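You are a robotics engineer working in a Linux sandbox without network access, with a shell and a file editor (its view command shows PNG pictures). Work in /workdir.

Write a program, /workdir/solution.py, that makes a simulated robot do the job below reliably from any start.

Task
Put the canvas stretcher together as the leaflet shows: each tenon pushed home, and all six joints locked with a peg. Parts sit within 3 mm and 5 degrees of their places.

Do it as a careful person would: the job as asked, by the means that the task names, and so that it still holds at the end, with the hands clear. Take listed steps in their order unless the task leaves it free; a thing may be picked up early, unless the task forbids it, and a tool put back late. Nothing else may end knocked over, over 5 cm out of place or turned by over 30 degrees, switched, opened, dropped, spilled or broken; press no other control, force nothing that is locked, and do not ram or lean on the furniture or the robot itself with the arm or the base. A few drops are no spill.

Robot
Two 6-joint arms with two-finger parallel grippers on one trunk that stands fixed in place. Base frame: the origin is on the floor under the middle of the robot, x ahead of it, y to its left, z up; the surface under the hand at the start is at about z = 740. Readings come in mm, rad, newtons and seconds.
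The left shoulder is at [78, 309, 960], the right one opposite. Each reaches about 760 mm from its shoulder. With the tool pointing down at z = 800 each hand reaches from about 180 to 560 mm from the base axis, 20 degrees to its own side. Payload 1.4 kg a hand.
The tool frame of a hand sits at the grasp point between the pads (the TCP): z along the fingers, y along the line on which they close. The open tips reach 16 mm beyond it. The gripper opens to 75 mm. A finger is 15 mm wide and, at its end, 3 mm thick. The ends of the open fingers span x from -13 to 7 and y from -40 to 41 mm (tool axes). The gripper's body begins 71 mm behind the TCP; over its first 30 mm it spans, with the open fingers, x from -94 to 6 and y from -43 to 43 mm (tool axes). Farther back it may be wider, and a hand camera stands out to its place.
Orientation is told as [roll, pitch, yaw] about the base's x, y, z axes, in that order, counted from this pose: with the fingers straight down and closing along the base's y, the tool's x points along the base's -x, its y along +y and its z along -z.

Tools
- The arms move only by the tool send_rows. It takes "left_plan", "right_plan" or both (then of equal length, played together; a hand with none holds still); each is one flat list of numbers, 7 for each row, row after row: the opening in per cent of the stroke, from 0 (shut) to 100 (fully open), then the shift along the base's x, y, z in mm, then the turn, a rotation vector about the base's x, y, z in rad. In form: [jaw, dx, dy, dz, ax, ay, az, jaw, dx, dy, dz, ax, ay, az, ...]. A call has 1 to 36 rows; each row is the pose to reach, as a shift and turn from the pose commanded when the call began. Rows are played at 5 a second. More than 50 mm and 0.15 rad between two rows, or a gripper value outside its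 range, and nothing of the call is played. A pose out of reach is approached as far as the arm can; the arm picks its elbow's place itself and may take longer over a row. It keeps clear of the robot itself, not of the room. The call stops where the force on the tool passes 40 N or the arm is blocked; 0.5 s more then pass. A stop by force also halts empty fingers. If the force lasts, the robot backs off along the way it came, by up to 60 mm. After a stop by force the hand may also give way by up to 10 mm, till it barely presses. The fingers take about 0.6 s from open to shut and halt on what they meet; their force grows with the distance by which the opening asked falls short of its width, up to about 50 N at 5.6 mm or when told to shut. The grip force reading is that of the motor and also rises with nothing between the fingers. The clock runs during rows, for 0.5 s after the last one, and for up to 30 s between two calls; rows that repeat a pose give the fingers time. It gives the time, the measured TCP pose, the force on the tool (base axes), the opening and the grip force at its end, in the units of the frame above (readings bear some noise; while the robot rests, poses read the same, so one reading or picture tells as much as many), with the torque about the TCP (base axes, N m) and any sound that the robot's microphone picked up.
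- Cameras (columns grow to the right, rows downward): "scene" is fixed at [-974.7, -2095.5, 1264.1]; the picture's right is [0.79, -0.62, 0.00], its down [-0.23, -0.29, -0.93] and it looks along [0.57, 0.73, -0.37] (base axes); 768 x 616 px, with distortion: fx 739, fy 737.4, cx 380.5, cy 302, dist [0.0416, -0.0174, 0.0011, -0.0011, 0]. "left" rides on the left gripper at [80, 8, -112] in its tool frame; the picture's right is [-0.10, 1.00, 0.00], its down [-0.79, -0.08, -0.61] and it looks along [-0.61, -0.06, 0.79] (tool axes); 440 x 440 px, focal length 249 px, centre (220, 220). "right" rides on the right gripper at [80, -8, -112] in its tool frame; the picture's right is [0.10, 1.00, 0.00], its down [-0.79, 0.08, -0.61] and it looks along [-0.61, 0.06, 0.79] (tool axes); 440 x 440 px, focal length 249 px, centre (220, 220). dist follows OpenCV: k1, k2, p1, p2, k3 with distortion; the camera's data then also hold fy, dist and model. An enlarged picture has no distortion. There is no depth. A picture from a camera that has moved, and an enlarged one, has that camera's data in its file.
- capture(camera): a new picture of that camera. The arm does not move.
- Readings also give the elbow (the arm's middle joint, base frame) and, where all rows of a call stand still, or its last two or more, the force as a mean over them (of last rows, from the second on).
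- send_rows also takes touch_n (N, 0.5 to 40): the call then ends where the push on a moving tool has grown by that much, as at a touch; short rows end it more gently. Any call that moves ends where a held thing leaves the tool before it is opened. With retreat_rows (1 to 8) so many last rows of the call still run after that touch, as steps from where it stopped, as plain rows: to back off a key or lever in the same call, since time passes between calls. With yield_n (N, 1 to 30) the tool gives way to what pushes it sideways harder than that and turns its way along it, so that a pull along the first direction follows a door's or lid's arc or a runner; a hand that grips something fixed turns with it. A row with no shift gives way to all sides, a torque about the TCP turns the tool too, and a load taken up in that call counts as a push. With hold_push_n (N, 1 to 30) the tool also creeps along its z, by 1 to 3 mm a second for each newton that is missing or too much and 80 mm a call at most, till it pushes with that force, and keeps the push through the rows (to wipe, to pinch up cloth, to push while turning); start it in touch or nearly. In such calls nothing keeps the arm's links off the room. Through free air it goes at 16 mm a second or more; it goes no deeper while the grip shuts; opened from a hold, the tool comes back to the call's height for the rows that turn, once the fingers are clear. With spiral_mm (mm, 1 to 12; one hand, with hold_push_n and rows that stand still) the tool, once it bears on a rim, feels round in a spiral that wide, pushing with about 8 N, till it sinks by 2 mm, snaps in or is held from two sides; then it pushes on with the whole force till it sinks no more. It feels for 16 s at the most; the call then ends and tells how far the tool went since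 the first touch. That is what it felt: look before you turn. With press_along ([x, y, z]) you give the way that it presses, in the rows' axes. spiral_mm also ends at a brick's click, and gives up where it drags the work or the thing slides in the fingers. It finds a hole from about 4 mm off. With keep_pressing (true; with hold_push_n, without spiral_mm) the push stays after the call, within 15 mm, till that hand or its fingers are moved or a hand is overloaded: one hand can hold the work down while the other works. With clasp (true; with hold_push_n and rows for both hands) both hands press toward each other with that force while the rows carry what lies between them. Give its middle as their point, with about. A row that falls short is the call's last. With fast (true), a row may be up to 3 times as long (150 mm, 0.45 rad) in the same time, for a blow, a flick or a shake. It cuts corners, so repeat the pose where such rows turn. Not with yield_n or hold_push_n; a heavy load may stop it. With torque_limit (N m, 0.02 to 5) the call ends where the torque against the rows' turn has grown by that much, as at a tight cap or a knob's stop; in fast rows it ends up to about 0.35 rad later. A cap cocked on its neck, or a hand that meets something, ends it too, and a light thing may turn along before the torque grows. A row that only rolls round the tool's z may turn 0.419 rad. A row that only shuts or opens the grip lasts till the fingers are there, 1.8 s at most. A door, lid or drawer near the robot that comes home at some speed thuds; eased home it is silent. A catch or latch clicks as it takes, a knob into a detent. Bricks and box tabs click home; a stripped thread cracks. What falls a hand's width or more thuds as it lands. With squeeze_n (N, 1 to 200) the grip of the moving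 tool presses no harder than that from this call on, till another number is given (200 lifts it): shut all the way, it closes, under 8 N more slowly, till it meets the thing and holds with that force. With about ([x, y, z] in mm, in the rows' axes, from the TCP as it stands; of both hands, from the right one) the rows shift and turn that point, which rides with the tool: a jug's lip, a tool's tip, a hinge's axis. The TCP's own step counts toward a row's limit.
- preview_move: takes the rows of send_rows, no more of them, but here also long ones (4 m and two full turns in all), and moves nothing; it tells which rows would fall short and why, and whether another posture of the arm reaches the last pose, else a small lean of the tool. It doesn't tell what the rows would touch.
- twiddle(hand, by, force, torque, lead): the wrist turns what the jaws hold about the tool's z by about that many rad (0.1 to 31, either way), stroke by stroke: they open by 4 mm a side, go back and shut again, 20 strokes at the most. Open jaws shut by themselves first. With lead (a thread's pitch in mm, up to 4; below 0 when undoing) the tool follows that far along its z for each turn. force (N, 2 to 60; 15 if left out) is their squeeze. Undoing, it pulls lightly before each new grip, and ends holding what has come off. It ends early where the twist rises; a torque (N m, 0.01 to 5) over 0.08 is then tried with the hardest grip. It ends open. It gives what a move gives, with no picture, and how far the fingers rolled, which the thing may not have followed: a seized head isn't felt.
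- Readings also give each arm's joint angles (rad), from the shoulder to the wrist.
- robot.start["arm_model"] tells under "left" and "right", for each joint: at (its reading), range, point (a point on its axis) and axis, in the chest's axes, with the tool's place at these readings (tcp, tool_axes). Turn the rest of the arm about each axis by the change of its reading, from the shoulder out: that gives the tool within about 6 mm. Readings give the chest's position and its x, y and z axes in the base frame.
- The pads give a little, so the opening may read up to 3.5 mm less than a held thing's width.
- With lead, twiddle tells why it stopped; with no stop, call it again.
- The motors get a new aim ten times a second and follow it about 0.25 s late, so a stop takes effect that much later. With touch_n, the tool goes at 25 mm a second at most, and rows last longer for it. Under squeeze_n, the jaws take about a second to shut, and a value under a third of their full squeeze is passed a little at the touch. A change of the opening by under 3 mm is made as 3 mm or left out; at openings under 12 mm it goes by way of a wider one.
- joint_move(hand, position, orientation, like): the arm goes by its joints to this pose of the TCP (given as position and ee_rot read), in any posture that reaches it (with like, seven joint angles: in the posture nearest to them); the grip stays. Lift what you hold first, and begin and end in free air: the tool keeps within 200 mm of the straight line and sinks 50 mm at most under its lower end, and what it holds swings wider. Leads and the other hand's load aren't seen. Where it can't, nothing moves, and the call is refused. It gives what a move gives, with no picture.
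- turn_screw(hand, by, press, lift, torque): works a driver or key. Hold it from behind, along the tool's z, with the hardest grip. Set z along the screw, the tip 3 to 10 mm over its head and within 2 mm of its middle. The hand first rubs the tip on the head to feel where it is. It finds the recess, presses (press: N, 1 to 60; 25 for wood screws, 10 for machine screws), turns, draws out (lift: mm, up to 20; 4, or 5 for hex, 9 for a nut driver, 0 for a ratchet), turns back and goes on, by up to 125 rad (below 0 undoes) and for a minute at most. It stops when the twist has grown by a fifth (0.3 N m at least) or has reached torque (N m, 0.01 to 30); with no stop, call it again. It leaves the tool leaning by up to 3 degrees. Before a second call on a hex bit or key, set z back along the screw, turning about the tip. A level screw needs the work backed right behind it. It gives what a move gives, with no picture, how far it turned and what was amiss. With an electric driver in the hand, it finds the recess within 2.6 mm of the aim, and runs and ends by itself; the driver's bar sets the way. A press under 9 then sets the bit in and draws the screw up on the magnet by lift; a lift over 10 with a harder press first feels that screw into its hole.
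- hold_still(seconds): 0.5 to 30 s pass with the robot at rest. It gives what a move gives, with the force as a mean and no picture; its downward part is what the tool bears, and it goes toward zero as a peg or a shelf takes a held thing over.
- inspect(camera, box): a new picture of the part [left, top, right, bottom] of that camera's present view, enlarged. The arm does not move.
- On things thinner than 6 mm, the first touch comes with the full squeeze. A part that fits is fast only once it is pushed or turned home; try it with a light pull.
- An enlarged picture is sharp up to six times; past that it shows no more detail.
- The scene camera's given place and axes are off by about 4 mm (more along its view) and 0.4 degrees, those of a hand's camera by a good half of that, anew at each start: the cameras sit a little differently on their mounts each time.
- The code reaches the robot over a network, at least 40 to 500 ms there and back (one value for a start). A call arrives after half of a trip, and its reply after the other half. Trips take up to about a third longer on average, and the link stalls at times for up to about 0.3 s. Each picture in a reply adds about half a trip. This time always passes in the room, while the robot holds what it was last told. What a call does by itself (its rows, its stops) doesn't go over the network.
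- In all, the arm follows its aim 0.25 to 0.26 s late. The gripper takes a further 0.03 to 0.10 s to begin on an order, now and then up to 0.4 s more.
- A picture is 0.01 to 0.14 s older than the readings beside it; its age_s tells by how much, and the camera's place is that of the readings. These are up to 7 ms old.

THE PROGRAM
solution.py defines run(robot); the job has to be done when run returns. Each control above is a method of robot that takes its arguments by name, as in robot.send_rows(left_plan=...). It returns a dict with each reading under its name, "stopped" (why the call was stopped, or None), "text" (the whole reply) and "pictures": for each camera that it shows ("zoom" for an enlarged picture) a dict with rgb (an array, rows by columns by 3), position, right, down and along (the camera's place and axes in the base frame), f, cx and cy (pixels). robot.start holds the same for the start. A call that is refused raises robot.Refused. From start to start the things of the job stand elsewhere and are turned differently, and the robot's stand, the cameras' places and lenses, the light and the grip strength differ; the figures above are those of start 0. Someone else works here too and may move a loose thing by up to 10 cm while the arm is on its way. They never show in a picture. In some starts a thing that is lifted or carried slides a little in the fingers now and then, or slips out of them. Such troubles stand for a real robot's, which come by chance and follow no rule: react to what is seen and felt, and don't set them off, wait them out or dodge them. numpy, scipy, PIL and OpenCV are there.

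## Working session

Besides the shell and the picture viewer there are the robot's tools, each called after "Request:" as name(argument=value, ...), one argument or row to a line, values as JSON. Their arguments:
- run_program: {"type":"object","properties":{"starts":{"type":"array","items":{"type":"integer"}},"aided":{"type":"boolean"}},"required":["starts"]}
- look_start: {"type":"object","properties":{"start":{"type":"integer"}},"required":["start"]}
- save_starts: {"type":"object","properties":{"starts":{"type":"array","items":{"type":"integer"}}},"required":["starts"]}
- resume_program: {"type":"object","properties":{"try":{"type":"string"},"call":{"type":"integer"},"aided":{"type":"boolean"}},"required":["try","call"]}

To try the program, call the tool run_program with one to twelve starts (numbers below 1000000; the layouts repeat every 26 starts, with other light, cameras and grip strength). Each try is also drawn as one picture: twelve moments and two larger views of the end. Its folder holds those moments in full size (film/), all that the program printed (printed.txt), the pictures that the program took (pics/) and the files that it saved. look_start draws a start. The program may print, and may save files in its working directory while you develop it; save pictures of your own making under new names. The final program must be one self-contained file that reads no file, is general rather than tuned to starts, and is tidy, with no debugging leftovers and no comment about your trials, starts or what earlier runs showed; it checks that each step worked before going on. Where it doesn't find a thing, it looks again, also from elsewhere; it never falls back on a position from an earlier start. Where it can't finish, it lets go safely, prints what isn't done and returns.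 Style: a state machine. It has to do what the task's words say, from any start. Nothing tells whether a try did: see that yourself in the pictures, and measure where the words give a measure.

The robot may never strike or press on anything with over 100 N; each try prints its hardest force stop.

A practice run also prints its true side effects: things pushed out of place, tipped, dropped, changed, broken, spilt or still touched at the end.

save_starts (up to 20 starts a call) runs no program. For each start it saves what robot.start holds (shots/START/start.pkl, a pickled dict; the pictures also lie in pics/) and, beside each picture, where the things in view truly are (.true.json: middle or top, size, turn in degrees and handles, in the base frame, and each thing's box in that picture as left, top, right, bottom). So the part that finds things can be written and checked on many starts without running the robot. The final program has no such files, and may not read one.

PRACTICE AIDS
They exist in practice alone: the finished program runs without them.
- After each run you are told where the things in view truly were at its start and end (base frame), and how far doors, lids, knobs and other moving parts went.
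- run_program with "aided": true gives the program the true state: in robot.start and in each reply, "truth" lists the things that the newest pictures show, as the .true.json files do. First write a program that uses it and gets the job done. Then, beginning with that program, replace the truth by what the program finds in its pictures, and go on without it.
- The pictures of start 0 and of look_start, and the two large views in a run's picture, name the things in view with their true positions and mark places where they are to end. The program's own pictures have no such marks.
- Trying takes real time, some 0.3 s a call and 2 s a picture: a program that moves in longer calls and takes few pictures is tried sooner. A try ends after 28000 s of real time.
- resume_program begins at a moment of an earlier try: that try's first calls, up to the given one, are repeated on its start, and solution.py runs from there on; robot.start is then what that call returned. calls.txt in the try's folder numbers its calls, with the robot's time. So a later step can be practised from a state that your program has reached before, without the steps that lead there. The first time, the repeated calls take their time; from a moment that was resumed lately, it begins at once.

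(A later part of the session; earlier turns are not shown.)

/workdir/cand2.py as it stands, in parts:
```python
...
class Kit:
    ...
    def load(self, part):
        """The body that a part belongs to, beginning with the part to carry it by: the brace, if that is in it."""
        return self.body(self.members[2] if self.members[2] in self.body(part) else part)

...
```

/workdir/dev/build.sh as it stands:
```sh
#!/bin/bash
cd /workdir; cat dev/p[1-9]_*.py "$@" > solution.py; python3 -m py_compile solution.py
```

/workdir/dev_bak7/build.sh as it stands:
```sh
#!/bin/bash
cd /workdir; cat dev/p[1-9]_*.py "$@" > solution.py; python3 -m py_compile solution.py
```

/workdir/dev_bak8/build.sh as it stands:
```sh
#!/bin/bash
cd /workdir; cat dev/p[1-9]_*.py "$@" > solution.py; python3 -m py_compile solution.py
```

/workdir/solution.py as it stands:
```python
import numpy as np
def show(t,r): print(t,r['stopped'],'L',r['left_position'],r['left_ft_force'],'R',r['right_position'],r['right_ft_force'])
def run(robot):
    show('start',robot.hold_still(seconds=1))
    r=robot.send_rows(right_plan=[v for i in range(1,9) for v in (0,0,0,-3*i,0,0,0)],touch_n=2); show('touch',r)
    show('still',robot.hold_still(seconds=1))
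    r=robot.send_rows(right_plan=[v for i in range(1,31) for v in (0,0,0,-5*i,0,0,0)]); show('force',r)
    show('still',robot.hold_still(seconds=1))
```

```bash
cd /workdir && cat dev/p3_world.py; cat dev/lint.py
```

```text
# ---------------------------------------------------------------- what is believed about the parts and the arms

class Part:
    """A thing on the bench; T is its pose in the base frame, or in the tool frame of the hand that holds it."""

    def __init__(self, kind, block):
        self.kind, self.shape, self.block = kind, SHAPES[kind], block
        self.T, self.holder, self.lost = np.eye(4), None, True

    @property
    def pose(self):
        return self.T if self.holder is None else self.holder.pose @ self.T

    @property
    def place(self):
        return self.pose[:3, 3]

    @property
    def seen(self):
        return self.place.any()

    @property
    def level(self):
        """Its pose if it lay flat on the board."""
        return flat(*self.place[:2], self.shape.height, yaw_of(self.pose))

    @property
    def standing(self):
        return self.pose[2, 0] > 0.9

    def hole(self, index):
        return apply(self.pose, self.shape.holes[index])

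    def span(self, tool):
        """How wide it is between the fingers of a tool at that pose."""
        return self.shape.size[0 if abs(tool[:3, 1] @ self.pose[:3, 0]) > 0.7 else 1]

    def opening(self, tool):
        return self.span(tool) + self.shape.slack


def spread(shift, angle, height=0.0, lean=0.0):
    """Variances of a step: mm sideways, degrees about the vertical, mm in height, degrees about the level axes."""
    return np.diag(np.r_[shift, shift, height, np.radians([lean, lean, angle])] ** 2)


class World:
    """One Kalman filter over the parts' poses and the arms' errors, fed by the edges in pictures."""

    def __init__(self):
        self.parts, self.arms = [], []
        self.cov = np.zeros((0, 0))
        self.edges = self.good = None           # of the last picture, and which of them are where they should be

    def new_block(self, cov):
        n = len(self.cov)
        self.cov = np.pad(self.cov, (0, len(cov)))
        self.cov[n:, n:] = cov
        return slice(n, n + len(cov))

    def add(self, kind):
        self.parts.append(Part(kind, self.new_block(np.zeros((6, 6)))))
        return self.parts[-1]

    def motion(self, thing):
        """Maps a change of the state to the step of a part or an arm, at its origin and in base axes."""
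        G = np.zeros((6, len(self.cov)))
        if not isinstance(thing, Part):
            G[:, thing.block] = np.hstack([thing.jacobian, np.eye(6)])
        elif thing.holder is None:
            G[:, thing.block] = np.eye(6)
        else:
            G = lever(thing.place - thing.holder.place) @ self.motion(thing.holder)
            G[:, thing.block] = both_axes(thing.holder.pose[:3, :3])
        return G

    def remap(self, block, rows):
        F = np.eye(len(self.cov))
        F[block] = rows
        self.cov = F @ self.cov @ F.T

    def loosen(self, parts, cov, about=None):
        """The parts may have moved together by a step with this covariance (base axes)."""
        about = parts[0].place if about is None else about
        G = np.zeros((len(self.cov), 6))
        for part in parts:
            axes = np.eye(3) if part.holder is None else part.holder.pose[:3, :3].T
            G[part.block] = both_axes(axes) @ lever(part.place - about)
        self.cov = self.cov + G @ cov @ G.T

    def set_holder(self, part, arm):
        T, G = part.pose, self.motion(part)
        if arm is not None:
            G = both_axes(arm.pose[:3, :3].T) @ (G - lever(part.place - arm.place) @ self.motion(arm))
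            T = inverse(arm.pose) @ T
        self.remap(part.block, G)
        part.T, part.holder = T, arm

    def lay_flat(self, parts):
        change = parts[0].level @ inverse(parts[0].pose)
        for part in parts:
            self.set_holder(part, None)
            part.T = change @ part.T
            if part.kind != "peg":
                part.T = part.level
            self.remap(part.block, np.diag([1.0, 1, 0, 0, 0, 1]) @ self.motion(part))

    def put(self, parts, T, cov):
        """Starts afresh with parts that lie together, the first of them at T."""
        change = T @ inverse(parts[0].pose)
        for part in parts:
            part.T, part.holder, part.lost = change @ part.pose, None, False
            self.remap(part.block, 0)
        self.loosen(parts, cov)

    def attach(self, part, base, T):
        """The part sits at T in the frame of the base, and is as well known as that."""
        part.T, part.holder, part.lost = base.pose @ T, None, base.lost
        self.remap(part.block, lever(part.place - base.place) @ self.motion(base))
        self.set_holder(part, base.holder)

    def pin(self, peg, part, hole, height=0.0):
        self.attach(peg, part, flat(*part.shape.holes[hole] + UP * height) @ UPRIGHT)

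    def against(self, a, b):
        """Maps a change of the state to the step of a against b, at the origin of a."""
        return self.motion(a) - lever(a.place - b.place) @ self.motion(b)

    def snapshot(self):
        return ([(part.T, part.holder, part.lost) for part in self.parts], [arm.error for arm in self.arms],
                self.cov, self.edges, self.good)

    def restore(self, snapshot, change=None):
        parts, errors, self.cov, self.edges, self.good = snapshot
        change = np.zeros(len(self.cov)) if change is None else change
        for part, (T, holder, lost) in zip(self.parts, parts):
            part.T, part.holder, part.lost = nudged(T, change[part.block]), holder, lost
        for arm, error in zip(self.arms, errors):
            arm.set_error(error + change[arm.block])

    def items(self, arm):
        """The parts in the camera's frame; lost ones are put out of its sight."""
        into_camera = inverse(arm.camera)
        return [(part.shape, flat(z=-1e4) if part.lost else into_camera @ part.pose) for part in self.parts]

    def equations(self, arm, picture, edges):
        """For each part in view: which edges are its own, how far they miss, how that depends on its step, depth."""
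        camera = arm.camera
        for index in np.unique(edges.owner):
            part, own = self.parts[index], edges.owner == index
            points, normal = apply(part.pose, edges.points[own]), edges.normal[own]
            seen = apply(inverse(camera), points)
            miss = ((edges.pixels[own] - picture.project(seen)) * normal).sum(1)
            pull = np.c_[normal, -(normal * seen[:, :2]).sum(1) / seen[:, 2]] * picture.f / seen[:, 2:] @ camera[:3, :3].T
            yield part, own, miss, np.c_[pull, np.cross(points - part.place, pull)], seen[:, 2]

    def fit(self, arm, picture, ignored=(), guess=0.0):
        """Fits the state to a picture, from as far off as the edges may be down to the finest."""
        used = [part not in ignored for part in self.parts]
        prior, n, finest = self.snapshot(), len(self.cov), 2.5 * picture.zoom ** 0.7
        reach, change, cov = 3 * finest, np.zeros(n) + guess, self.cov
        self.restore(prior, change)
        for part, _, _, J, _ in self.equations(arm, picture, Edges(picture, self.items(arm), finest, used)):
            G = J @ self.against(part, arm)
            reach = max(reach, min(3 * np.sqrt(np.percentile((G @ self.cov * G).sum(1), 80)), 36 * picture.zoom ** 0.5))
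        for reach in np.geomspace(reach, finest, int(np.log(reach / finest) / 0.55) + 2):
            edges = Edges(picture, self.items(arm), reach, used)
            trust = edges.weight * edges.found * (edges.sort != PLAIN if reach > 8 else 1)
            for _ in range(3):
                H, b = np.zeros((n, n)), np.zeros(n)
                for part, own, miss, J, depth in self.equations(arm, picture, edges):
                    noise = np.maximum(0.3 * reach, 0.6 * picture.f / depth).clip(1.0)
                    weight = trust[own] / noise ** 2 / (1 + (miss / (0.7 * noise)) ** 2)
                    G = self.against(part, arm)
                    H += G.T @ (J.T @ (J * weight[:, None])) @ G
                    b += G.T @ (J.T @ (weight * miss))
                cov = np.linalg.solve(np.eye(n) + self.cov @ H, self.cov)
                change = cov @ (b + H @ change)
                self.restore(prior, change)
        self.cov = (cov + cov.T) / 2
        tolerance = 0.9 + 0.7 * picture.zoom
        self.edges = Edges(picture, self.items(arm), 2 * tolerance, [True] * len(self.parts))
        self.good = self.edges.found & (np.abs(self.edges.miss) < tolerance)

    def sight(self, parts, chosen=True):
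        """How much of the parts' edges the last picture should show, and which share of that it does."""
        weight = self.edges.weight * np.isin(self.edges.owner, [self.parts.index(part) for part in parts]) * chosen
        return weight.sum(), weight[self.good].sum() / max(weight.sum(), 1e-6)

    def contradicted(self, parts, least=12):
        """Whether the last picture, by at least that much of their edges, shows that parts are not where believed."""
        (shown, share), (ends, share_of_ends) = self.sight(parts), self.sight(parts, self.edges.across)
        return (shown > least and share < 0.55) or (ends > 0.6 * least + 3 and share_of_ends < 0.4)

    def confirmed(self, parts):
        (shown, share), (ends, share_of_ends) = self.sight(parts), self.sight(parts, self.edges.across)
        if parts[0].kind == "board":
            return shown > 40 and share > 0.6
        if parts[0].kind == "peg":
            return shown > 18 and share > 0.75 and not self.overlaps(parts)
        if shown < 25 or share < 0.8 or ends < 5 or share_of_ends < 0.7 or self.overlaps(parts):
            return False
        # a short stretch of a bar looks the same one hole farther on
        matched = self.edges.points[self.good & (self.edges.owner == self.parts.index(parts[0]))]
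        return len(parts) > 1 or np.ptp(matched[:, 0]) > 0.6 * parts[0].shape.size[0]

    def overlaps(self, parts):
        """Whether one of the parts, but for a tenon or a shank, would lie inside some other known part."""
        points = np.vstack([apply(part.pose, middle + np.linspace(-half, half, 20) * (1, side, 0))
                            for part in parts for _, middle, half in part.shape.blocks[:1] for side in (-1, 1)])
        return any(other.shape.holds(apply(inverse(other.pose), points), -3).any()
                   for other in self.parts if other not in parts and not other.lost)

    def find(self, arm, picture, parts, places, cov):
        """Tries parts that lie together at several places, and takes the one at which their edges show best."""
        first, before, best = parts[0], self.snapshot(), None
        for T in places:
            if first.lost:
                self.put(parts, T, cov)
                self.fit(arm, picture)
            else:
                G = self.against(first, arm)
                guess = self.cov @ G.T @ np.linalg.solve(G @ self.cov @ G.T + PLAY, step_between(first.pose, T))
                self.fit(arm, picture, [part for part in self.parts if part not in parts], guess)
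            shown, share = self.sight(parts)
            score = shown * (share - 0.6) - 40 * abs(first.pose[2, 0] - T[2, 0])
            if self.confirmed(parts) and (best is None or score > best[0]):
                best = score, self.snapshot()
            self.restore(before)
        if best is not None:
            self.restore(best[1])
        return best is not None

    def find_flat(self, arm, picture, parts):
        """Searches a picture for the board, or for parts that lie flat on it."""
        first, view = parts[0], TopView(picture, arm.camera, parts[0].shape.height, self.items(arm))
        square = np.array([(-1, -1, 0), (1, -1, 0), (1, 1, 0), (-1, 1, 0)])
        footprint = np.array([apply(inverse(first.pose) @ part.pose, middle + half * square)
                              for part in parts if part.kind != "peg" for _, middle, half in part.shape.blocks])
        if first.kind == "board":
            places, cov = view.best_places(view.grey(), footprint, range(-15, 16, 3)), spread(25, 4)
        else:
            yaws = range(0, 180 if len(parts) == 1 else 360, 6)
            places, cov = view.best_places(view.wood(), footprint, yaws), spread(8, 3)
        if first.kind == "long bar":            # its holes lie nearer to the side with the mortises
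            places += [T @ flat(yaw=180) for T in places]
        places = [shifted(T, UP * first.shape.height) for T in places]
        if first.lost and first.seen:
            places.append(first.level)
        return self.find(arm, picture, parts, places, cov)

    def peg_spots(self, arm, picture):
        """Places just over the bench toward which a picture shows what may be the head of a peg that is not known."""
        camera, rays = arm.camera, picture.rays(picture.red_spots())
        rays = rays[cast(self.items(arm), rays)[2] != PEG] @ camera[:3, :3].T
        spots = camera[:3, 3] + rays * (BAR_Z - camera[2, 3]) / np.minimum(rays[:, 2:], -1e-3)
        return [spot for spot in spots if 150 < spot[0] < 820 and abs(spot[1]) < 750][:3]

    def find_peg(self, arm, picture, peg, spot):
        """Tries a peg with its head in line with a spot: lying, standing on either end, or in a hole."""
        known = [part for part in self.parts if not part.lost]
        relief, ray = Relief(known), spot - arm.camera[:3, 3]
        stances = [(flat(yaw=yaw), HEAD) for yaw in range(0, 360, 45)] + [(inverse(UPRIGHT), 7), (UPRIGHT, SHANK + 7)]
        holes = [hole for part in known for hole in apply(part.pose, part.shape.holes)
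                 if np.linalg.norm(np.cross(hole + 10 * UP - spot, ray)) < 18 * np.linalg.norm(ray)]
        places = [flat(*hole + UP * height) @ UPRIGHT for hole, height in product(holes, (0, 6, 12))]
        for (T, height), floor in product(stances, (BENCH_TOP, BOARD_TOP, BAR_TOP)):
            head = spot + ray * (floor + height - spot[2]) / ray[2]
            if abs(relief.under(head) - floor) < 7:
                places.append(flat(*head) @ T @ flat(-7))
        return self.find(arm, picture, [peg], places, spread(4, 20, 1.5, 5))

    def find_fallen(self, parts, relief, views, doubt):
        """Searches several views for parts that lie on or against something, within some doubt of their last place.

        A swarm of poses, each resting on the relief, is drawn toward the edges that nothing else accounts for."""
        random, first = np.random.default_rng(doubt), parts[0]
        pieces = [(part.shape, inverse(first.pose) @ part.pose) for part in parts if part.kind != "peg"]
        points, runs, faces = (np.vstack(column) for column in zip(*(
            (apply(T, shape.points), shape.runs @ T[:3, :3].T, (shape.faces @ T[:3, :3].T).round())
            for shape, T in pieces)))
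        inner = np.vstack([apply(T, shape.points * (1, share, 1)) for shape, T in pieces for share in (0, 0.5, 1)])
        n = 40000
        swarm = np.c_[random.normal(first.place[:2], doubt, (n, 2)), np.zeros(n),
                      random.choice((0, 0, 0, 0, 30, -30, 45, -45, 90) if len(parts) == 1 else (0, 0, 5, -5), n),
                      random.choice((0, 0, 0, 4, -4, 8, -8, 12, -12), n), random.normal(yaw_of(first.pose), doubt / 3, n)]
        for blur in np.geomspace(3, 0.7, 9):
            chosen, feet = random.choice(len(points), 120), random.choice(inner, 200)
            turned = Rotation.from_euler("xyz", swarm[:, 3:], degrees=True).as_matrix().transpose(0, 2, 1)
            feet = feet @ turned + swarm[:, None, :3]
            swarm[:, 2] += (relief.under(feet) - feet[..., 2]).max(1).clip(0)
            score, edge, run = 0.0, points[chosen] @ turned + swarm[:, None, :3], runs[chosen] @ turned
            for view in views:
                eye = (view.camera[:3, 3] - swarm[:, None, :3]) @ turned.transpose(0, 2, 1)
                in_sight = ((eye - points[chosen]) * faces[chosen] > 0).any(-1)
                score = score + (view.support(edge, run, blur) * in_sight).mean(1) / len(views)
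            best = swarm[np.argsort(-score)[:200]]
            swarm = random.normal(np.repeat(best, 30, 0), blur * np.array([1, 1, 1, 2.5, 0.7, 0.5]))
        place, angles = np.split(np.median(best[:10], 0), 2)
        return pose(Rotation.from_euler("xyz", angles, degrees=True).as_matrix(), place), score.max()


import ast,sys,builtins,re
src=open('/workdir/solution.py').read(); t=ast.parse(src)
defined=set(dir(builtins))
for n in ast.walk(t):
    if isinstance(n,(ast.FunctionDef,ast.ClassDef)): defined.add(n.name)
    elif isinstance(n,ast.Name) and isinstance(n.ctx,ast.Store): defined.add(n.id)
    elif isinstance(n,ast.arg): defined.add(n.arg)
    elif isinstance(n,ast.alias): defined.add((n.asname or n.name).split('.')[0])
    elif isinstance(n,ast.ExceptHandler) and n.name: defined.add(n.name)
print('undefined',{n.id for n in ast.walk(t) if isinstance(n,ast.Name) and n.id not in defined})
words=re.findall(r'\w+',src); from collections import Counter; c=Counter(words)
print('used once',[d for d in defined-set(dir(builtins)) if c[d]==1])
attrs={n.attr for n in ast.walk(t) if isinstance(n,ast.Attribute) and isinstance(n.ctx,ast.Load)}
st={n.attr for n in ast.walk(t) if isinstance(n,ast.Attribute) and isinstance(n.ctx,ast.Store)}
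print('attrs?',sorted(a for a in attrs-st-defined if not any(hasattr(m,a) for m in (__import__('numpy'),__import__('cv2'),__import__('numpy').ndarray,list,str,dict,__import__('numpy').linalg))))
print('long',[i+1 for i,l in enumerate(src.splitlines()) if len(l)>130], 'lines',len(src.splitlines()))
```

```bash
cd /workdir && dev/build.sh && python3 dev/lint.py && cp -r dev dev_bak9 && cp solution.py cand3.py && grep -n "open(\|pickle\|imwrite\|truth" solution.py
```

```text
undefined set()
used once []
attrs? ['Refused', '_replace', 'as_matrix', 'as_rotvec', 'capture', 'choice', 'default_rng', 'from_euler', 'from_matrix', 'hold', 'query', 'send_rows', 'stop']
long [] lines 1944
```

Request:
run_program(
  starts=[70010,70141,70273,70404,70536,70667,70773,70905,71037,71169,71302,71434],
  aided=false,
)

```text
start 70010: the program ran to its end; ended at 1589 s after 656 calls; force stops 0; side effects: none; picture: runs/060_start70010/film.png
truly, at the start (base frame, mm): long stretcher bar middle [449.0, 89.0, 761.0], turned -92.0 degrees; long stretcher bar middle [574.0, 339.0, 761.0], turned 178.0 degrees; short stretcher bar middle [554.0, -141.0, 761.0], turned -92.0 degrees; short stretcher bar middle [550.0, -226.0, 761.0], turned -92.0 degrees; narrow cross brace middle [578.0, 429.0, 761.0], turned -92.0 degrees; locking peg middle [422.0, -300.0, 768.0], turned -92.0 degrees; locking peg middle [522.0, -304.0, 768.0], turned -92.0 degrees; locking peg middle [572.0, -307.0, 768.0], turned -92.0 degrees; locking peg middle [622.0, -309.0, 768.0], turned -92.0 degrees; stretcher work board middle [564.0, 84.0, 755.0], turned -92.0 degrees
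truly, at the end (base frame, mm): long stretcher bar middle [632.0, -20.0, 761.0], turned 88.0 degrees; long stretcher bar middle [431.0, -14.0, 761.0], turned -93.0 degrees; short stretcher bar middle [526.0, -147.0, 761.0], turned -92.0 degrees; short stretcher bar middle [537.0, 113.0, 761.0], turned 88.0 degrees; narrow cross brace middle [532.0, -17.0, 761.0], turned 88.0 degrees; locking peg middle [624.0, -150.0, 768.0], turned 77.0 degrees; locking peg middle [630.0, -20.0, 768.0], turned 99.0 degrees; locking peg middle [428.0, -144.0, 768.0], turned -93.0 degrees; locking peg middle [635.0, 109.0, 768.0], turned 99.0 degrees; stretcher work board middle [563.0, 84.0, 755.0], turned -92.0 degrees
Setback: the brace is not where it was
Done: all six joints are closed and locked.

start 70141: the program ran to its end; ended at 1268 s after 632 calls; force stops 0; side effects: none; picture: runs/060_start70141/film.png
truly, at the start (base frame, mm): long stretcher bar middle [453.0, 65.0, 761.0], turned -91.0 degrees; long stretcher bar middle [572.0, 318.0, 761.0], turned 179.0 degrees; short stretcher bar middle [563.0, -162.0, 761.0], turned -91.0 degrees; short stretcher bar middle [562.0, -247.0, 761.0], turned -91.0 degrees; narrow cross brace middle [574.0, 408.0, 761.0], turned -91.0 degrees; locking peg middle [435.0, -324.0, 768.0], turned -91.0 degrees; locking peg middle [485.0, -325.0, 768.0], turned -91.0 degrees; locking peg middle [535.0, -326.0, 768.0], turned -91.0 degrees; locking peg middle [585.0, -327.0, 768.0], turned -91.0 degrees; locking peg middle [635.0, -328.0, 768.0], turned -91.0 degrees; locking peg middle [685.0, -329.0, 768.0], turned -91.0 degrees
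truly, at the end (base frame, mm): long stretcher bar middle [638.0, -6.0, 761.0], turned 89.0 degrees; long stretcher bar middle [437.0, -7.0, 761.0], turned -91.0 degrees; short stretcher bar middle [536.0, -137.0, 761.0], turned -90.0 degrees; short stretcher bar middle [539.0, 123.0, 761.0], turned 90.0 degrees; narrow cross brace middle [538.0, -7.0, 761.0], turned 90.0 degrees; locking peg middle [634.0, -136.0, 768.0], turned 123.0 degrees; locking peg middle [441.0, 123.0, 768.0], turned -71.0 degrees; locking peg middle [636.0, -6.0, 768.0], turned 101.0 degrees; locking peg middle [439.0, -7.0, 768.0], turned -91.0 degrees; locking peg middle [438.0, -137.0, 768.0], turned -91.0 degrees; locking peg middle [637.0, 124.0, 768.0], turned 87.0 degrees; stretcher work board middle [567.0, 63.0, 755.0], turned -91.0 degrees
Setback: the short bar is not where it was
Done: all six joints are closed and locked.

start 70273: the program ran to its end; ended at 1239 s after 655 calls; force stops 0; side effects: none; picture: runs/060_start70273/film.png
truly, at the start (base frame, mm): long stretcher bar middle [450.0, 72.0, 761.0], turned -90.0 degrees; long stretcher bar middle [566.0, 326.0, 761.0], turned 180.0 degrees; short stretcher bar middle [565.0, -154.0, 761.0], turned -90.0 degrees; short stretcher bar middle [564.0, -239.0, 761.0], turned -90.0 degrees; narrow cross brace middle [566.0, 416.0, 761.0], turned -90.0 degrees; locking peg middle [439.0, -318.0, 768.0], turned -90.0 degrees; locking peg middle [489.0, -319.0, 768.0], turned -90.0 degrees; locking peg middle [539.0, -319.0, 768.0], turned -90.0 degrees; locking peg middle [589.0, -319.0, 768.0], turned -90.0 degrees; locking peg middle [639.0, -319.0, 768.0], turned -90.0 degrees; locking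 peg middle [689.0, -319.0, 768.0], turned -90.0 degrees
truly, at the end (base frame, mm): long stretcher bar middle [638.0, 8.0, 761.0], turned 89.0 degrees; long stretcher bar middle [437.0, 7.0, 761.0], turned -91.0 degrees; short stretcher bar middle [536.0, -123.0, 761.0], turned -90.0 degrees; short stretcher bar middle [538.0, 137.0, 761.0], turned 90.0 degrees; narrow cross brace middle [537.0, 7.0, 761.0], turned 90.0 degrees; locking peg middle [634.0, -122.0, 768.0], turned 100.0 degrees; locking peg middle [441.0, 137.0, 768.0], turned -61.0 degrees; locking peg middle [635.0, 8.0, 768.0], turned 101.0 degrees; locking peg middle [439.0, 7.0, 768.0], turned -91.0 degrees; locking peg middle [438.0, -123.0, 768.0], turned -90.0 degrees; locking peg middle [637.0, 138.0, 768.0], turned 79.0 degrees
Setback: stopped in row 8 (left hand): the held thing left the tool; the commanded pose is now the measured one
Setback: stopped in row 4 (left hand): the held thing left the tool; the commanded pose is now the measured one
Done: all six joints are closed and locked.

start 70404: the program ran to its end; ended at 1212 s after 660 calls; force stops 0; side effects: none; picture: runs/060_start70404/film.png
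truly, at the start (base frame, mm): long stretcher bar middle [447.0, 66.0, 761.0], turned -90.0 degrees; long stretcher bar middle [563.0, 320.0, 761.0], turned 180.0 degrees; short stretcher bar middle [561.0, -160.0, 761.0], turned -90.0 degrees; short stretcher bar middle [561.0, -245.0, 761.0], turned -90.0 degrees; narrow cross brace middle [563.0, 410.0, 761.0], turned -90.0 degrees; locking peg middle [586.0, -325.0, 768.0], turned -90.0 degrees; locking peg middle [636.0, -325.0, 768.0], turned -90.0 degrees; locking peg middle [686.0, -325.0, 768.0], turned -90.0 degrees
truly, at the end (base frame, mm): long stretcher bar middle [633.0, -3.0, 761.0], turned 91.0 degrees; long stretcher bar middle [432.0, -9.0, 761.0], turned -89.0 degrees; short stretcher bar middle [534.0, -136.0, 761.0], turned -88.0 degrees; short stretcher bar middle [529.0, 124.0, 761.0], turned 92.0 degrees; narrow cross brace middle [533.0, -6.0, 761.0], turned 92.0 degrees; locking peg middle [633.0, -133.0, 768.0], turned 125.0 degrees; locking peg middle [431.0, 121.0, 768.0], turned -60.0 degrees; locking peg middle [630.0, -3.0, 768.0], turned 80.0 degrees; locking peg middle [434.0, -9.0, 768.0], turned -90.0 degrees; locking peg middle [436.0, -139.0, 768.0], turned -89.0 degrees; locking peg middle [628.0, 127.0, 768.0], turned 80.0 degrees; stretcher work board middle [562.0, 65.0, 755.0], turned -90.0 degrees
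Setback: the short bar is not where it was
Done: all six joints are closed and locked.

start 70536: the program ran to its end; ended at 1299 s after 681 calls; force stops 0; side effects: none; picture: runs/060_start70536/film.png
truly, at the start (base frame, mm): long stretcher bar middle [450.0, 60.0, 761.0], turned -90.0 degrees; long stretcher bar middle [565.0, 315.0, 761.0], turned 180.0 degrees; short stretcher bar middle [565.0, -165.0, 761.0], turned -90.0 degrees; short stretcher bar middle [565.0, -250.0, 761.0], turned -90.0 degrees; narrow cross brace middle [565.0, 405.0, 761.0], turned -90.0 degrees; locking peg middle [440.0, -330.0, 768.0], turned -90.0 degrees; locking peg middle [540.0, -330.0, 768.0], turned -90.0 degrees; locking peg middle [590.0, -330.0, 768.0], turned -90.0 degrees; locking peg middle [640.0, -330.0, 768.0], turned -90.0 degrees; locking peg middle [690.0, -330.0, 768.0], turned -90.0 degrees
truly, at the end (base frame, mm): long stretcher bar middle [642.0, 3.0, 761.0], turned 90.0 degrees; long stretcher bar middle [441.0, -2.0, 761.0], turned -90.0 degrees; short stretcher bar middle [542.0, -129.0, 761.0], turned -88.0 degrees; short stretcher bar middle [541.0, 131.0, 761.0], turned 92.0 degrees; narrow cross brace middle [542.0, 1.0, 761.0], turned 92.0 degrees; locking peg middle [641.0, -127.0, 768.0], turned 124.0 degrees; locking peg middle [640.0, 3.0, 768.0], turned 102.0 degrees; locking peg middle [444.0, -132.0, 768.0], turned -90.0 degrees; locking peg middle [639.0, 133.0, 768.0], turned 78.0 degrees; stretcher work board middle [565.0, 60.0, 755.0], turned -90.0 degrees
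Setback: stopped in row 5 (left hand): the held thing left the tool; the commanded pose is now the measured one
Done: all six joints are closed and locked.

start 70667: the program ran to its end; ended at 1262 s after 659 calls; force stops 0; side effects: none; picture: runs/060_start70667/film.png
truly, at the start (base frame, mm): long stretcher bar middle [450.0, 60.0, 761.0], turned -90.0 degrees; long stretcher bar middle [565.0, 315.0, 761.0], turned 180.0 degrees; short stretcher bar middle [565.0, -165.0, 761.0], turned -90.0 degrees; short stretcher bar middle [565.0, -250.0, 761.0], turned -90.0 degrees; narrow cross brace middle [565.0, 405.0, 761.0], turned -90.0 degrees; locking peg middle [440.0, -330.0, 768.0], turned -90.0 degrees; locking peg middle [490.0, -330.0, 768.0], turned -90.0 degrees; locking peg middle [540.0, -330.0, 768.0], turned -90.0 degrees; locking peg middle [590.0, -330.0, 768.0], turned -90.0 degrees; locking peg middle [640.0, -330.0, 768.0], turned -90.0 degrees; locking peg middle [690.0, -330.0, 768.0], turned -90.0 degrees
truly, at the end (base frame, mm): long stretcher bar middle [639.0, 4.0, 761.0], turned 90.0 degrees; long stretcher bar middle [438.0, 1.0, 761.0], turned -90.0 degrees; short stretcher bar middle [539.0, -127.0, 761.0], turned -89.0 degrees; short stretcher bar middle [537.0, 132.0, 761.0], turned 91.0 degrees; narrow cross brace middle [539.0, 3.0, 761.0], turned 91.0 degrees; locking peg middle [638.0, -125.0, 768.0], turned 147.0 degrees; locking peg middle [440.0, 131.0, 768.0], turned -59.0 degrees; locking peg middle [637.0, 4.0, 768.0], turned 102.0 degrees; locking peg middle [441.0, 1.0, 768.0], turned -90.0 degrees; locking peg middle [441.0, -129.0, 768.0], turned -89.0 degrees; locking peg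 middle [636.0, 134.0, 768.0], turned 79.0 degrees; stretcher work board middle [565.0, 60.0, 755.0], turned -90.0 degrees
Setback: stopped in row 14 (right hand): the held thing left the tool; the commanded pose is now the measured one
Done: all six joints are closed and locked.

start 70773: the program ran to its end; ended at 1150 s after 621 calls; force stops 0; side effects: none; picture: runs/060_start70773/film.png
truly, at the start (base frame, mm): long stretcher bar middle [451.0, 43.0, 761.0], turned -92.0 degrees; long stretcher bar middle [574.0, 294.0, 761.0], turned 178.0 degrees; short stretcher bar middle [560.0, -185.0, 761.0], turned -92.0 degrees; short stretcher bar middle [557.0, -270.0, 761.0], turned -92.0 degrees; narrow cross brace middle [576.0, 384.0, 761.0], turned -92.0 degrees; locking peg middle [530.0, -350.0, 768.0], turned -92.0 degrees; locking peg middle [680.0, -354.0, 768.0], turned -92.0 degrees
truly, at the end (base frame, mm): long stretcher bar middle [637.0, -8.0, 761.0], turned 89.0 degrees; long stretcher bar middle [436.0, -7.0, 761.0], turned -91.0 degrees; short stretcher bar middle [533.0, -138.0, 761.0], turned -90.0 degrees; short stretcher bar middle [539.0, 122.0, 761.0], turned 90.0 degrees; narrow cross brace middle [536.0, -8.0, 761.0], turned 90.0 degrees; locking peg middle [632.0, -138.0, 768.0], turned 123.0 degrees; locking peg middle [634.0, -8.0, 768.0], turned 78.0 degrees; locking peg middle [435.0, -138.0, 768.0], turned -92.0 degrees; locking peg middle [637.0, 122.0, 768.0], turned 100.0 degrees
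Done: all six joints are closed and locked.

start 70905: the program ran to its end; ended at 1155 s after 611 calls; force stops 0; side effects: none; picture: runs/060_start70905/film.png
truly, at the start (base frame, mm): long stretcher bar middle [440.0, 63.0, 761.0], turned -91.0 degrees; long stretcher bar middle [559.0, 316.0, 761.0], turned 179.0 degrees; short stretcher bar middle [551.0, -164.0, 761.0], turned -91.0 degrees; short stretcher bar middle [549.0, -249.0, 761.0], turned -91.0 degrees; narrow cross brace middle [561.0, 406.0, 761.0], turned -91.0 degrees; locking peg middle [423.0, -327.0, 768.0], turned -91.0 degrees; locking peg middle [473.0, -328.0, 768.0], turned -91.0 degrees; locking peg middle [523.0, -329.0, 768.0], turned -91.0 degrees
truly, at the end (base frame, mm): long stretcher bar middle [627.0, -4.0, 761.0], turned 90.0 degrees; long stretcher bar middle [426.0, -4.0, 761.0], turned -90.0 degrees; short stretcher bar middle [525.0, -134.0, 761.0], turned -90.0 degrees; short stretcher bar middle [527.0, 126.0, 761.0], turned 90.0 degrees; narrow cross brace middle [527.0, -4.0, 761.0], turned 90.0 degrees; locking peg middle [623.0, -134.0, 768.0], turned 124.0 degrees; locking peg middle [625.0, -3.0, 768.0], turned 101.0 degrees; locking peg middle [427.0, -134.0, 768.0], turned -90.0 degrees; locking peg middle [626.0, 126.0, 768.0], turned 33.0 degrees; stretcher work board middle [555.0, 61.0, 755.0], turned -91.0 degrees
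Done: all six joints are closed and locked.

start 71037: the program ran to its end; ended at 1186 s after 625 calls; force stops 0; side effects: none; picture: runs/060_start71037/film.png
truly, at the start (base frame, mm): long stretcher bar middle [445.0, 88.0, 761.0], turned -92.0 degrees; long stretcher bar middle [569.0, 339.0, 761.0], turned 178.0 degrees; short stretcher bar middle [551.0, -141.0, 761.0], turned -92.0 degrees; short stretcher bar middle [548.0, -226.0, 761.0], turned -92.0 degrees; narrow cross brace middle [572.0, 429.0, 761.0], turned -92.0 degrees; locking peg middle [420.0, -301.0, 768.0], turned -92.0 degrees; locking peg middle [470.0, -303.0, 768.0], turned -92.0 degrees; locking peg middle [520.0, -305.0, 768.0], turned -92.0 degrees; locking peg middle [570.0, -307.0, 768.0], turned -92.0 degrees; locking peg middle [620.0, -308.0, 768.0], turned -92.0 degrees; locking peg middle [670.0, -310.0, 768.0], turned -92.0 degrees
truly, at the end (base frame, mm): long stretcher bar middle [627.0, -6.0, 761.0], turned 89.0 degrees; long stretcher bar middle [426.0, -5.0, 761.0], turned -91.0 degrees; short stretcher bar middle [523.0, -135.0, 761.0], turned -90.0 degrees; short stretcher bar middle [529.0, 125.0, 761.0], turned 90.0 degrees; narrow cross brace middle [526.0, -5.0, 761.0], turned 90.0 degrees; locking peg middle [621.0, -136.0, 768.0], turned 123.0 degrees; locking peg middle [624.0, -6.0, 768.0], turned 78.0 degrees; locking peg middle [428.0, -5.0, 768.0], turned -92.0 degrees; locking peg middle [426.0, -135.0, 768.0], turned -92.0 degrees; locking peg middle [627.0, 124.0, 768.0], turned 78.0 degrees; stretcher work board middle [559.0, 84.0, 755.0], turned -92.0 degrees
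Setback: the long bar is not where it was
Done: all six joints are closed and locked.

start 71169: the program ran to its end; ended at 1277 s after 668 calls; force stops 0; side effects: none; picture: runs/060_start71169/film.png
truly, at the start (base frame, mm): long stretcher bar middle [446.0, 44.0, 761.0], turned -92.0 degrees; long stretcher bar middle [570.0, 295.0, 761.0], turned 178.0 degrees; short stretcher bar middle [553.0, -185.0, 761.0], turned -92.0 degrees; short stretcher bar middle [550.0, -270.0, 761.0], turned -92.0 degrees; narrow cross brace middle [573.0, 385.0, 761.0], turned -92.0 degrees; locking peg middle [622.0, -352.0, 768.0], turned -92.0 degrees; locking peg middle [672.0, -354.0, 768.0], turned -92.0 degrees
truly, at the end (base frame, mm): long stretcher bar middle [629.0, -3.0, 761.0], turned 88.0 degrees; long stretcher bar middle [428.0, 2.0, 761.0], turned -92.0 degrees; short stretcher bar middle [524.0, -130.0, 761.0], turned -91.0 degrees; short stretcher bar middle [532.0, 130.0, 761.0], turned 89.0 degrees; narrow cross brace middle [528.0, 0.0, 761.0], turned 89.0 degrees; locking peg middle [622.0, -132.0, 768.0], turned 144.0 degrees; locking peg middle [626.0, -3.0, 768.0], turned 77.0 degrees; locking peg middle [425.0, -128.0, 768.0], turned -97.0 degrees; locking peg middle [630.0, 127.0, 768.0], turned 77.0 degrees
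Done: all six joints are closed and locked.

start 71302: the program ran to its end; ended at 1298 s after 656 calls; force stops 0; side effects: none; picture: runs/060_start71302/film.png
truly, at the start (base frame, mm): long stretcher bar middle [452.0, 47.0, 761.0], turned -91.0 degrees; long stretcher bar middle [570.0, 301.0, 761.0], turned 179.0 degrees; short stretcher bar middle [564.0, -179.0, 761.0], turned -91.0 degrees; short stretcher bar middle [563.0, -264.0, 761.0], turned -91.0 degrees; narrow cross brace middle [571.0, 391.0, 761.0], turned -91.0 degrees; locking peg middle [437.0, -343.0, 768.0], turned -91.0 degrees; locking peg middle [487.0, -343.0, 768.0], turned -91.0 degrees; locking peg middle [537.0, -344.0, 768.0], turned -91.0 degrees; locking peg middle [587.0, -345.0, 768.0], turned -91.0 degrees; locking peg middle [637.0, -345.0, 768.0], turned -91.0 degrees; locking peg middle [687.0, -346.0, 768.0], turned -91.0 degrees
truly, at the end (base frame, mm): long stretcher bar middle [639.0, -15.0, 761.0], turned 88.0 degrees; long stretcher bar middle [438.0, -11.0, 761.0], turned -92.0 degrees; short stretcher bar middle [533.0, -143.0, 761.0], turned -91.0 degrees; short stretcher bar middle [543.0, 117.0, 761.0], turned 89.0 degrees; narrow cross brace middle [538.0, -13.0, 761.0], turned 89.0 degrees; locking peg middle [631.0, -144.0, 768.0], turned 121.0 degrees; locking peg middle [636.0, -15.0, 768.0], turned 99.0 degrees; locking peg middle [435.0, -141.0, 768.0], turned -91.0 degrees; locking peg middle [641.0, 115.0, 768.0], turned 99.0 degrees; stretcher work board middle [567.0, 46.0, 755.0], turned -91.0 degrees
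Done: all six joints are closed and locked.

start 71434: the program ran to its end; ended at 1546 s after 762 calls; force stops 0; side effects: none; picture: runs/060_start71434/film.png
truly, at the start (base frame, mm): long stretcher bar middle [448.0, 53.0, 761.0], turned -91.0 degrees; long stretcher bar middle [566.0, 306.0, 761.0], turned 179.0 degrees; short stretcher bar middle [560.0, -174.0, 761.0], turned -91.0 degrees; short stretcher bar middle [559.0, -259.0, 761.0], turned -91.0 degrees; narrow cross brace middle [568.0, 396.0, 761.0], turned -91.0 degrees; locking peg middle [433.0, -337.0, 768.0], turned -91.0 degrees; locking peg middle [483.0, -338.0, 768.0], turned -91.0 degrees; locking peg middle [533.0, -338.0, 768.0], turned -91.0 degrees; locking peg middle [583.0, -339.0, 768.0], turned -91.0 degrees; locking peg middle [633.0, -340.0, 768.0], turned -91.0 degrees; locking peg middle [683.0, -340.0, 768.0], turned -91.0 degrees
truly, at the end (base frame, mm): long stretcher bar middle [638.0, -4.0, 761.0], turned 90.0 degrees; long stretcher bar middle [437.0, -7.0, 761.0], turned -90.0 degrees; short stretcher bar middle [538.0, -135.0, 761.0], turned -89.0 degrees; short stretcher bar middle [536.0, 124.0, 761.0], turned 91.0 degrees; narrow cross brace middle [538.0, -5.0, 761.0], turned 91.0 degrees; locking peg middle [636.0, -134.0, 768.0], turned 124.0 degrees; locking peg middle [438.0, 123.0, 768.0], turned -60.0 degrees; locking peg middle [636.0, -4.0, 768.0], turned 79.0 degrees; locking peg middle [439.0, -7.0, 768.0], turned -90.0 degrees; locking peg middle [440.0, -137.0, 768.0], turned -91.0 degrees; locking peg middle [635.0, 126.0, 768.0], turned 102.0 degrees; stretcher work board middle [563.0, 51.0, 755.0], turned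 -91.0 degrees
Setback: the short bar is not where it was
Setback: stopped in row 4 (right hand): the held thing left the tool; the commanded pose is now the measured one
Setback: stopped in row 9 (left hand): the held thing left the tool; the commanded pose is now the measured one
Done: all six joints are closed and locked.
```

```bash
cd /workdir && ls runs/060_start70010 runs/060_start70010/film; ls runs/060_start70010/pics | tail -8; python3 - <<'EOF'
import cv2,glob,numpy as np
ims=[]
for d in sorted(glob.glob('/workdir/runs/060_start*')):
    f=cv2.imread(d+'/film.png'); 
    ims.append(cv2.putText(cv2.resize(f[600:1000,740:1180],(440,400)),d[-5:],(5,390),0,0.8,(0,255,0),2))
cv2.imwrite('/tmp/m.png',np.vstack([np.hstack(ims[i:i+4]) for i in (0,4,8)]))
EOF
```

```text
runs/060_start70010:
calls.txt
film
film.png
pics
printed.txt
solution.py

runs/060_start70010/film:
00_0s.png
01_56s.png
02_99s.png
03_178s.png
04_263s.png
05_371s.png
06_533s.png
07_744s.png
08_974s.png
09_1207s.png
10_1412s.png
11_1589s.png
706_left.json
706_left.png
707_zoom.json
707_zoom.png
711_right.json
711_right.png
712_zoom.json
712_zoom.png
```

View /tmp/m.png

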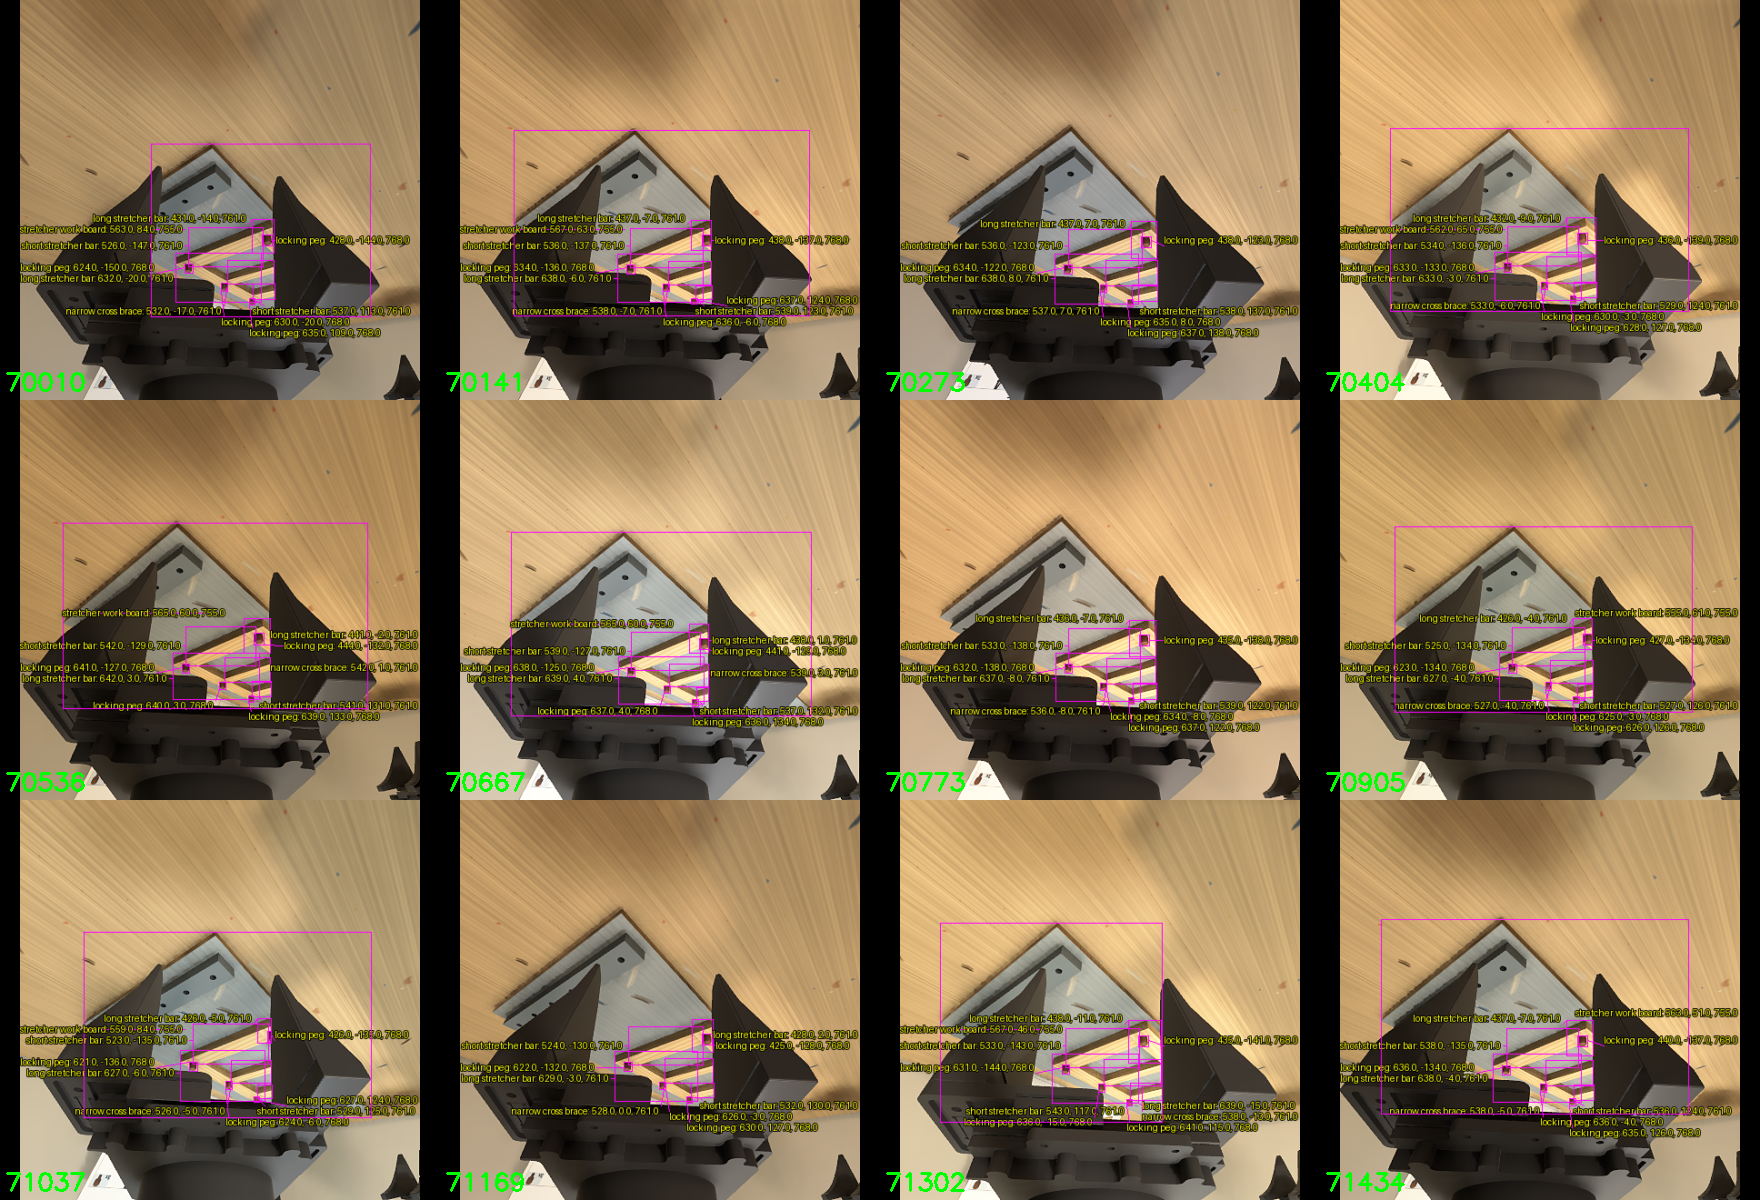

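View /workdir/start0/pics/000_scene.png

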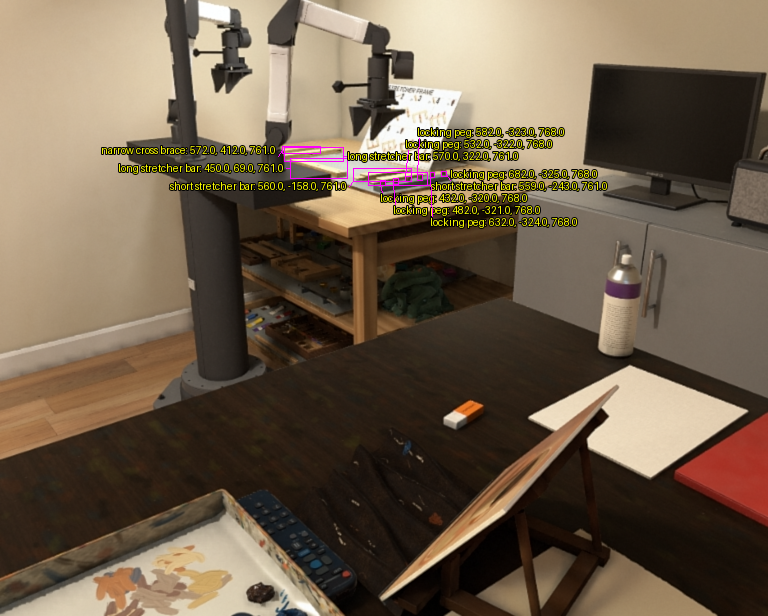

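```bash
cd /workdir && cat > dev/pegsheet.py <<'EOF'
import cv2,glob,json,sys,numpy as np,os
rows=[]
for d in sorted(glob.glob('/workdir/runs/%s_start*'%sys.argv[1])):
    z=sorted(glob.glob(d+'/pics/*_zoom.json'),key=lambda n:int(os.path.basename(n).split('_')[0]))
    f0=json.load(open(sorted(glob.glob(d+'/pics/*_left.json'))[-1])); f0=f0.get('f',f0.get('fx'))
    pick=[]
    for n in z:
        j=json.load(open(n)); im=cv2.imread(n[:-4]+'png'); k=j.get('f',j.get('fx'))/f0*440/im.shape[1]
        if 3.35<k<3.75: pick.append(im)
    row=[cv2.resize(x[x.shape[0]//5:-x.shape[0]//5,x.shape[1]//5:-x.shape[1]//5],(150,150)) for x in pick[-6:]]
    rows.append(cv2.putText(np.hstack(row),d[-5:],(3,16),0,0.55,(0,255,0),2))
h=len(rows)//2
cv2.imwrite('/tmp/m.png',np.hstack([np.vstack(rows[:h]),np.zeros((150*h,10,3),np.uint8),np.vstack(rows[h:])]))
EOF
python3 dev/pegsheet.py 060
```

```text
(no output)
```

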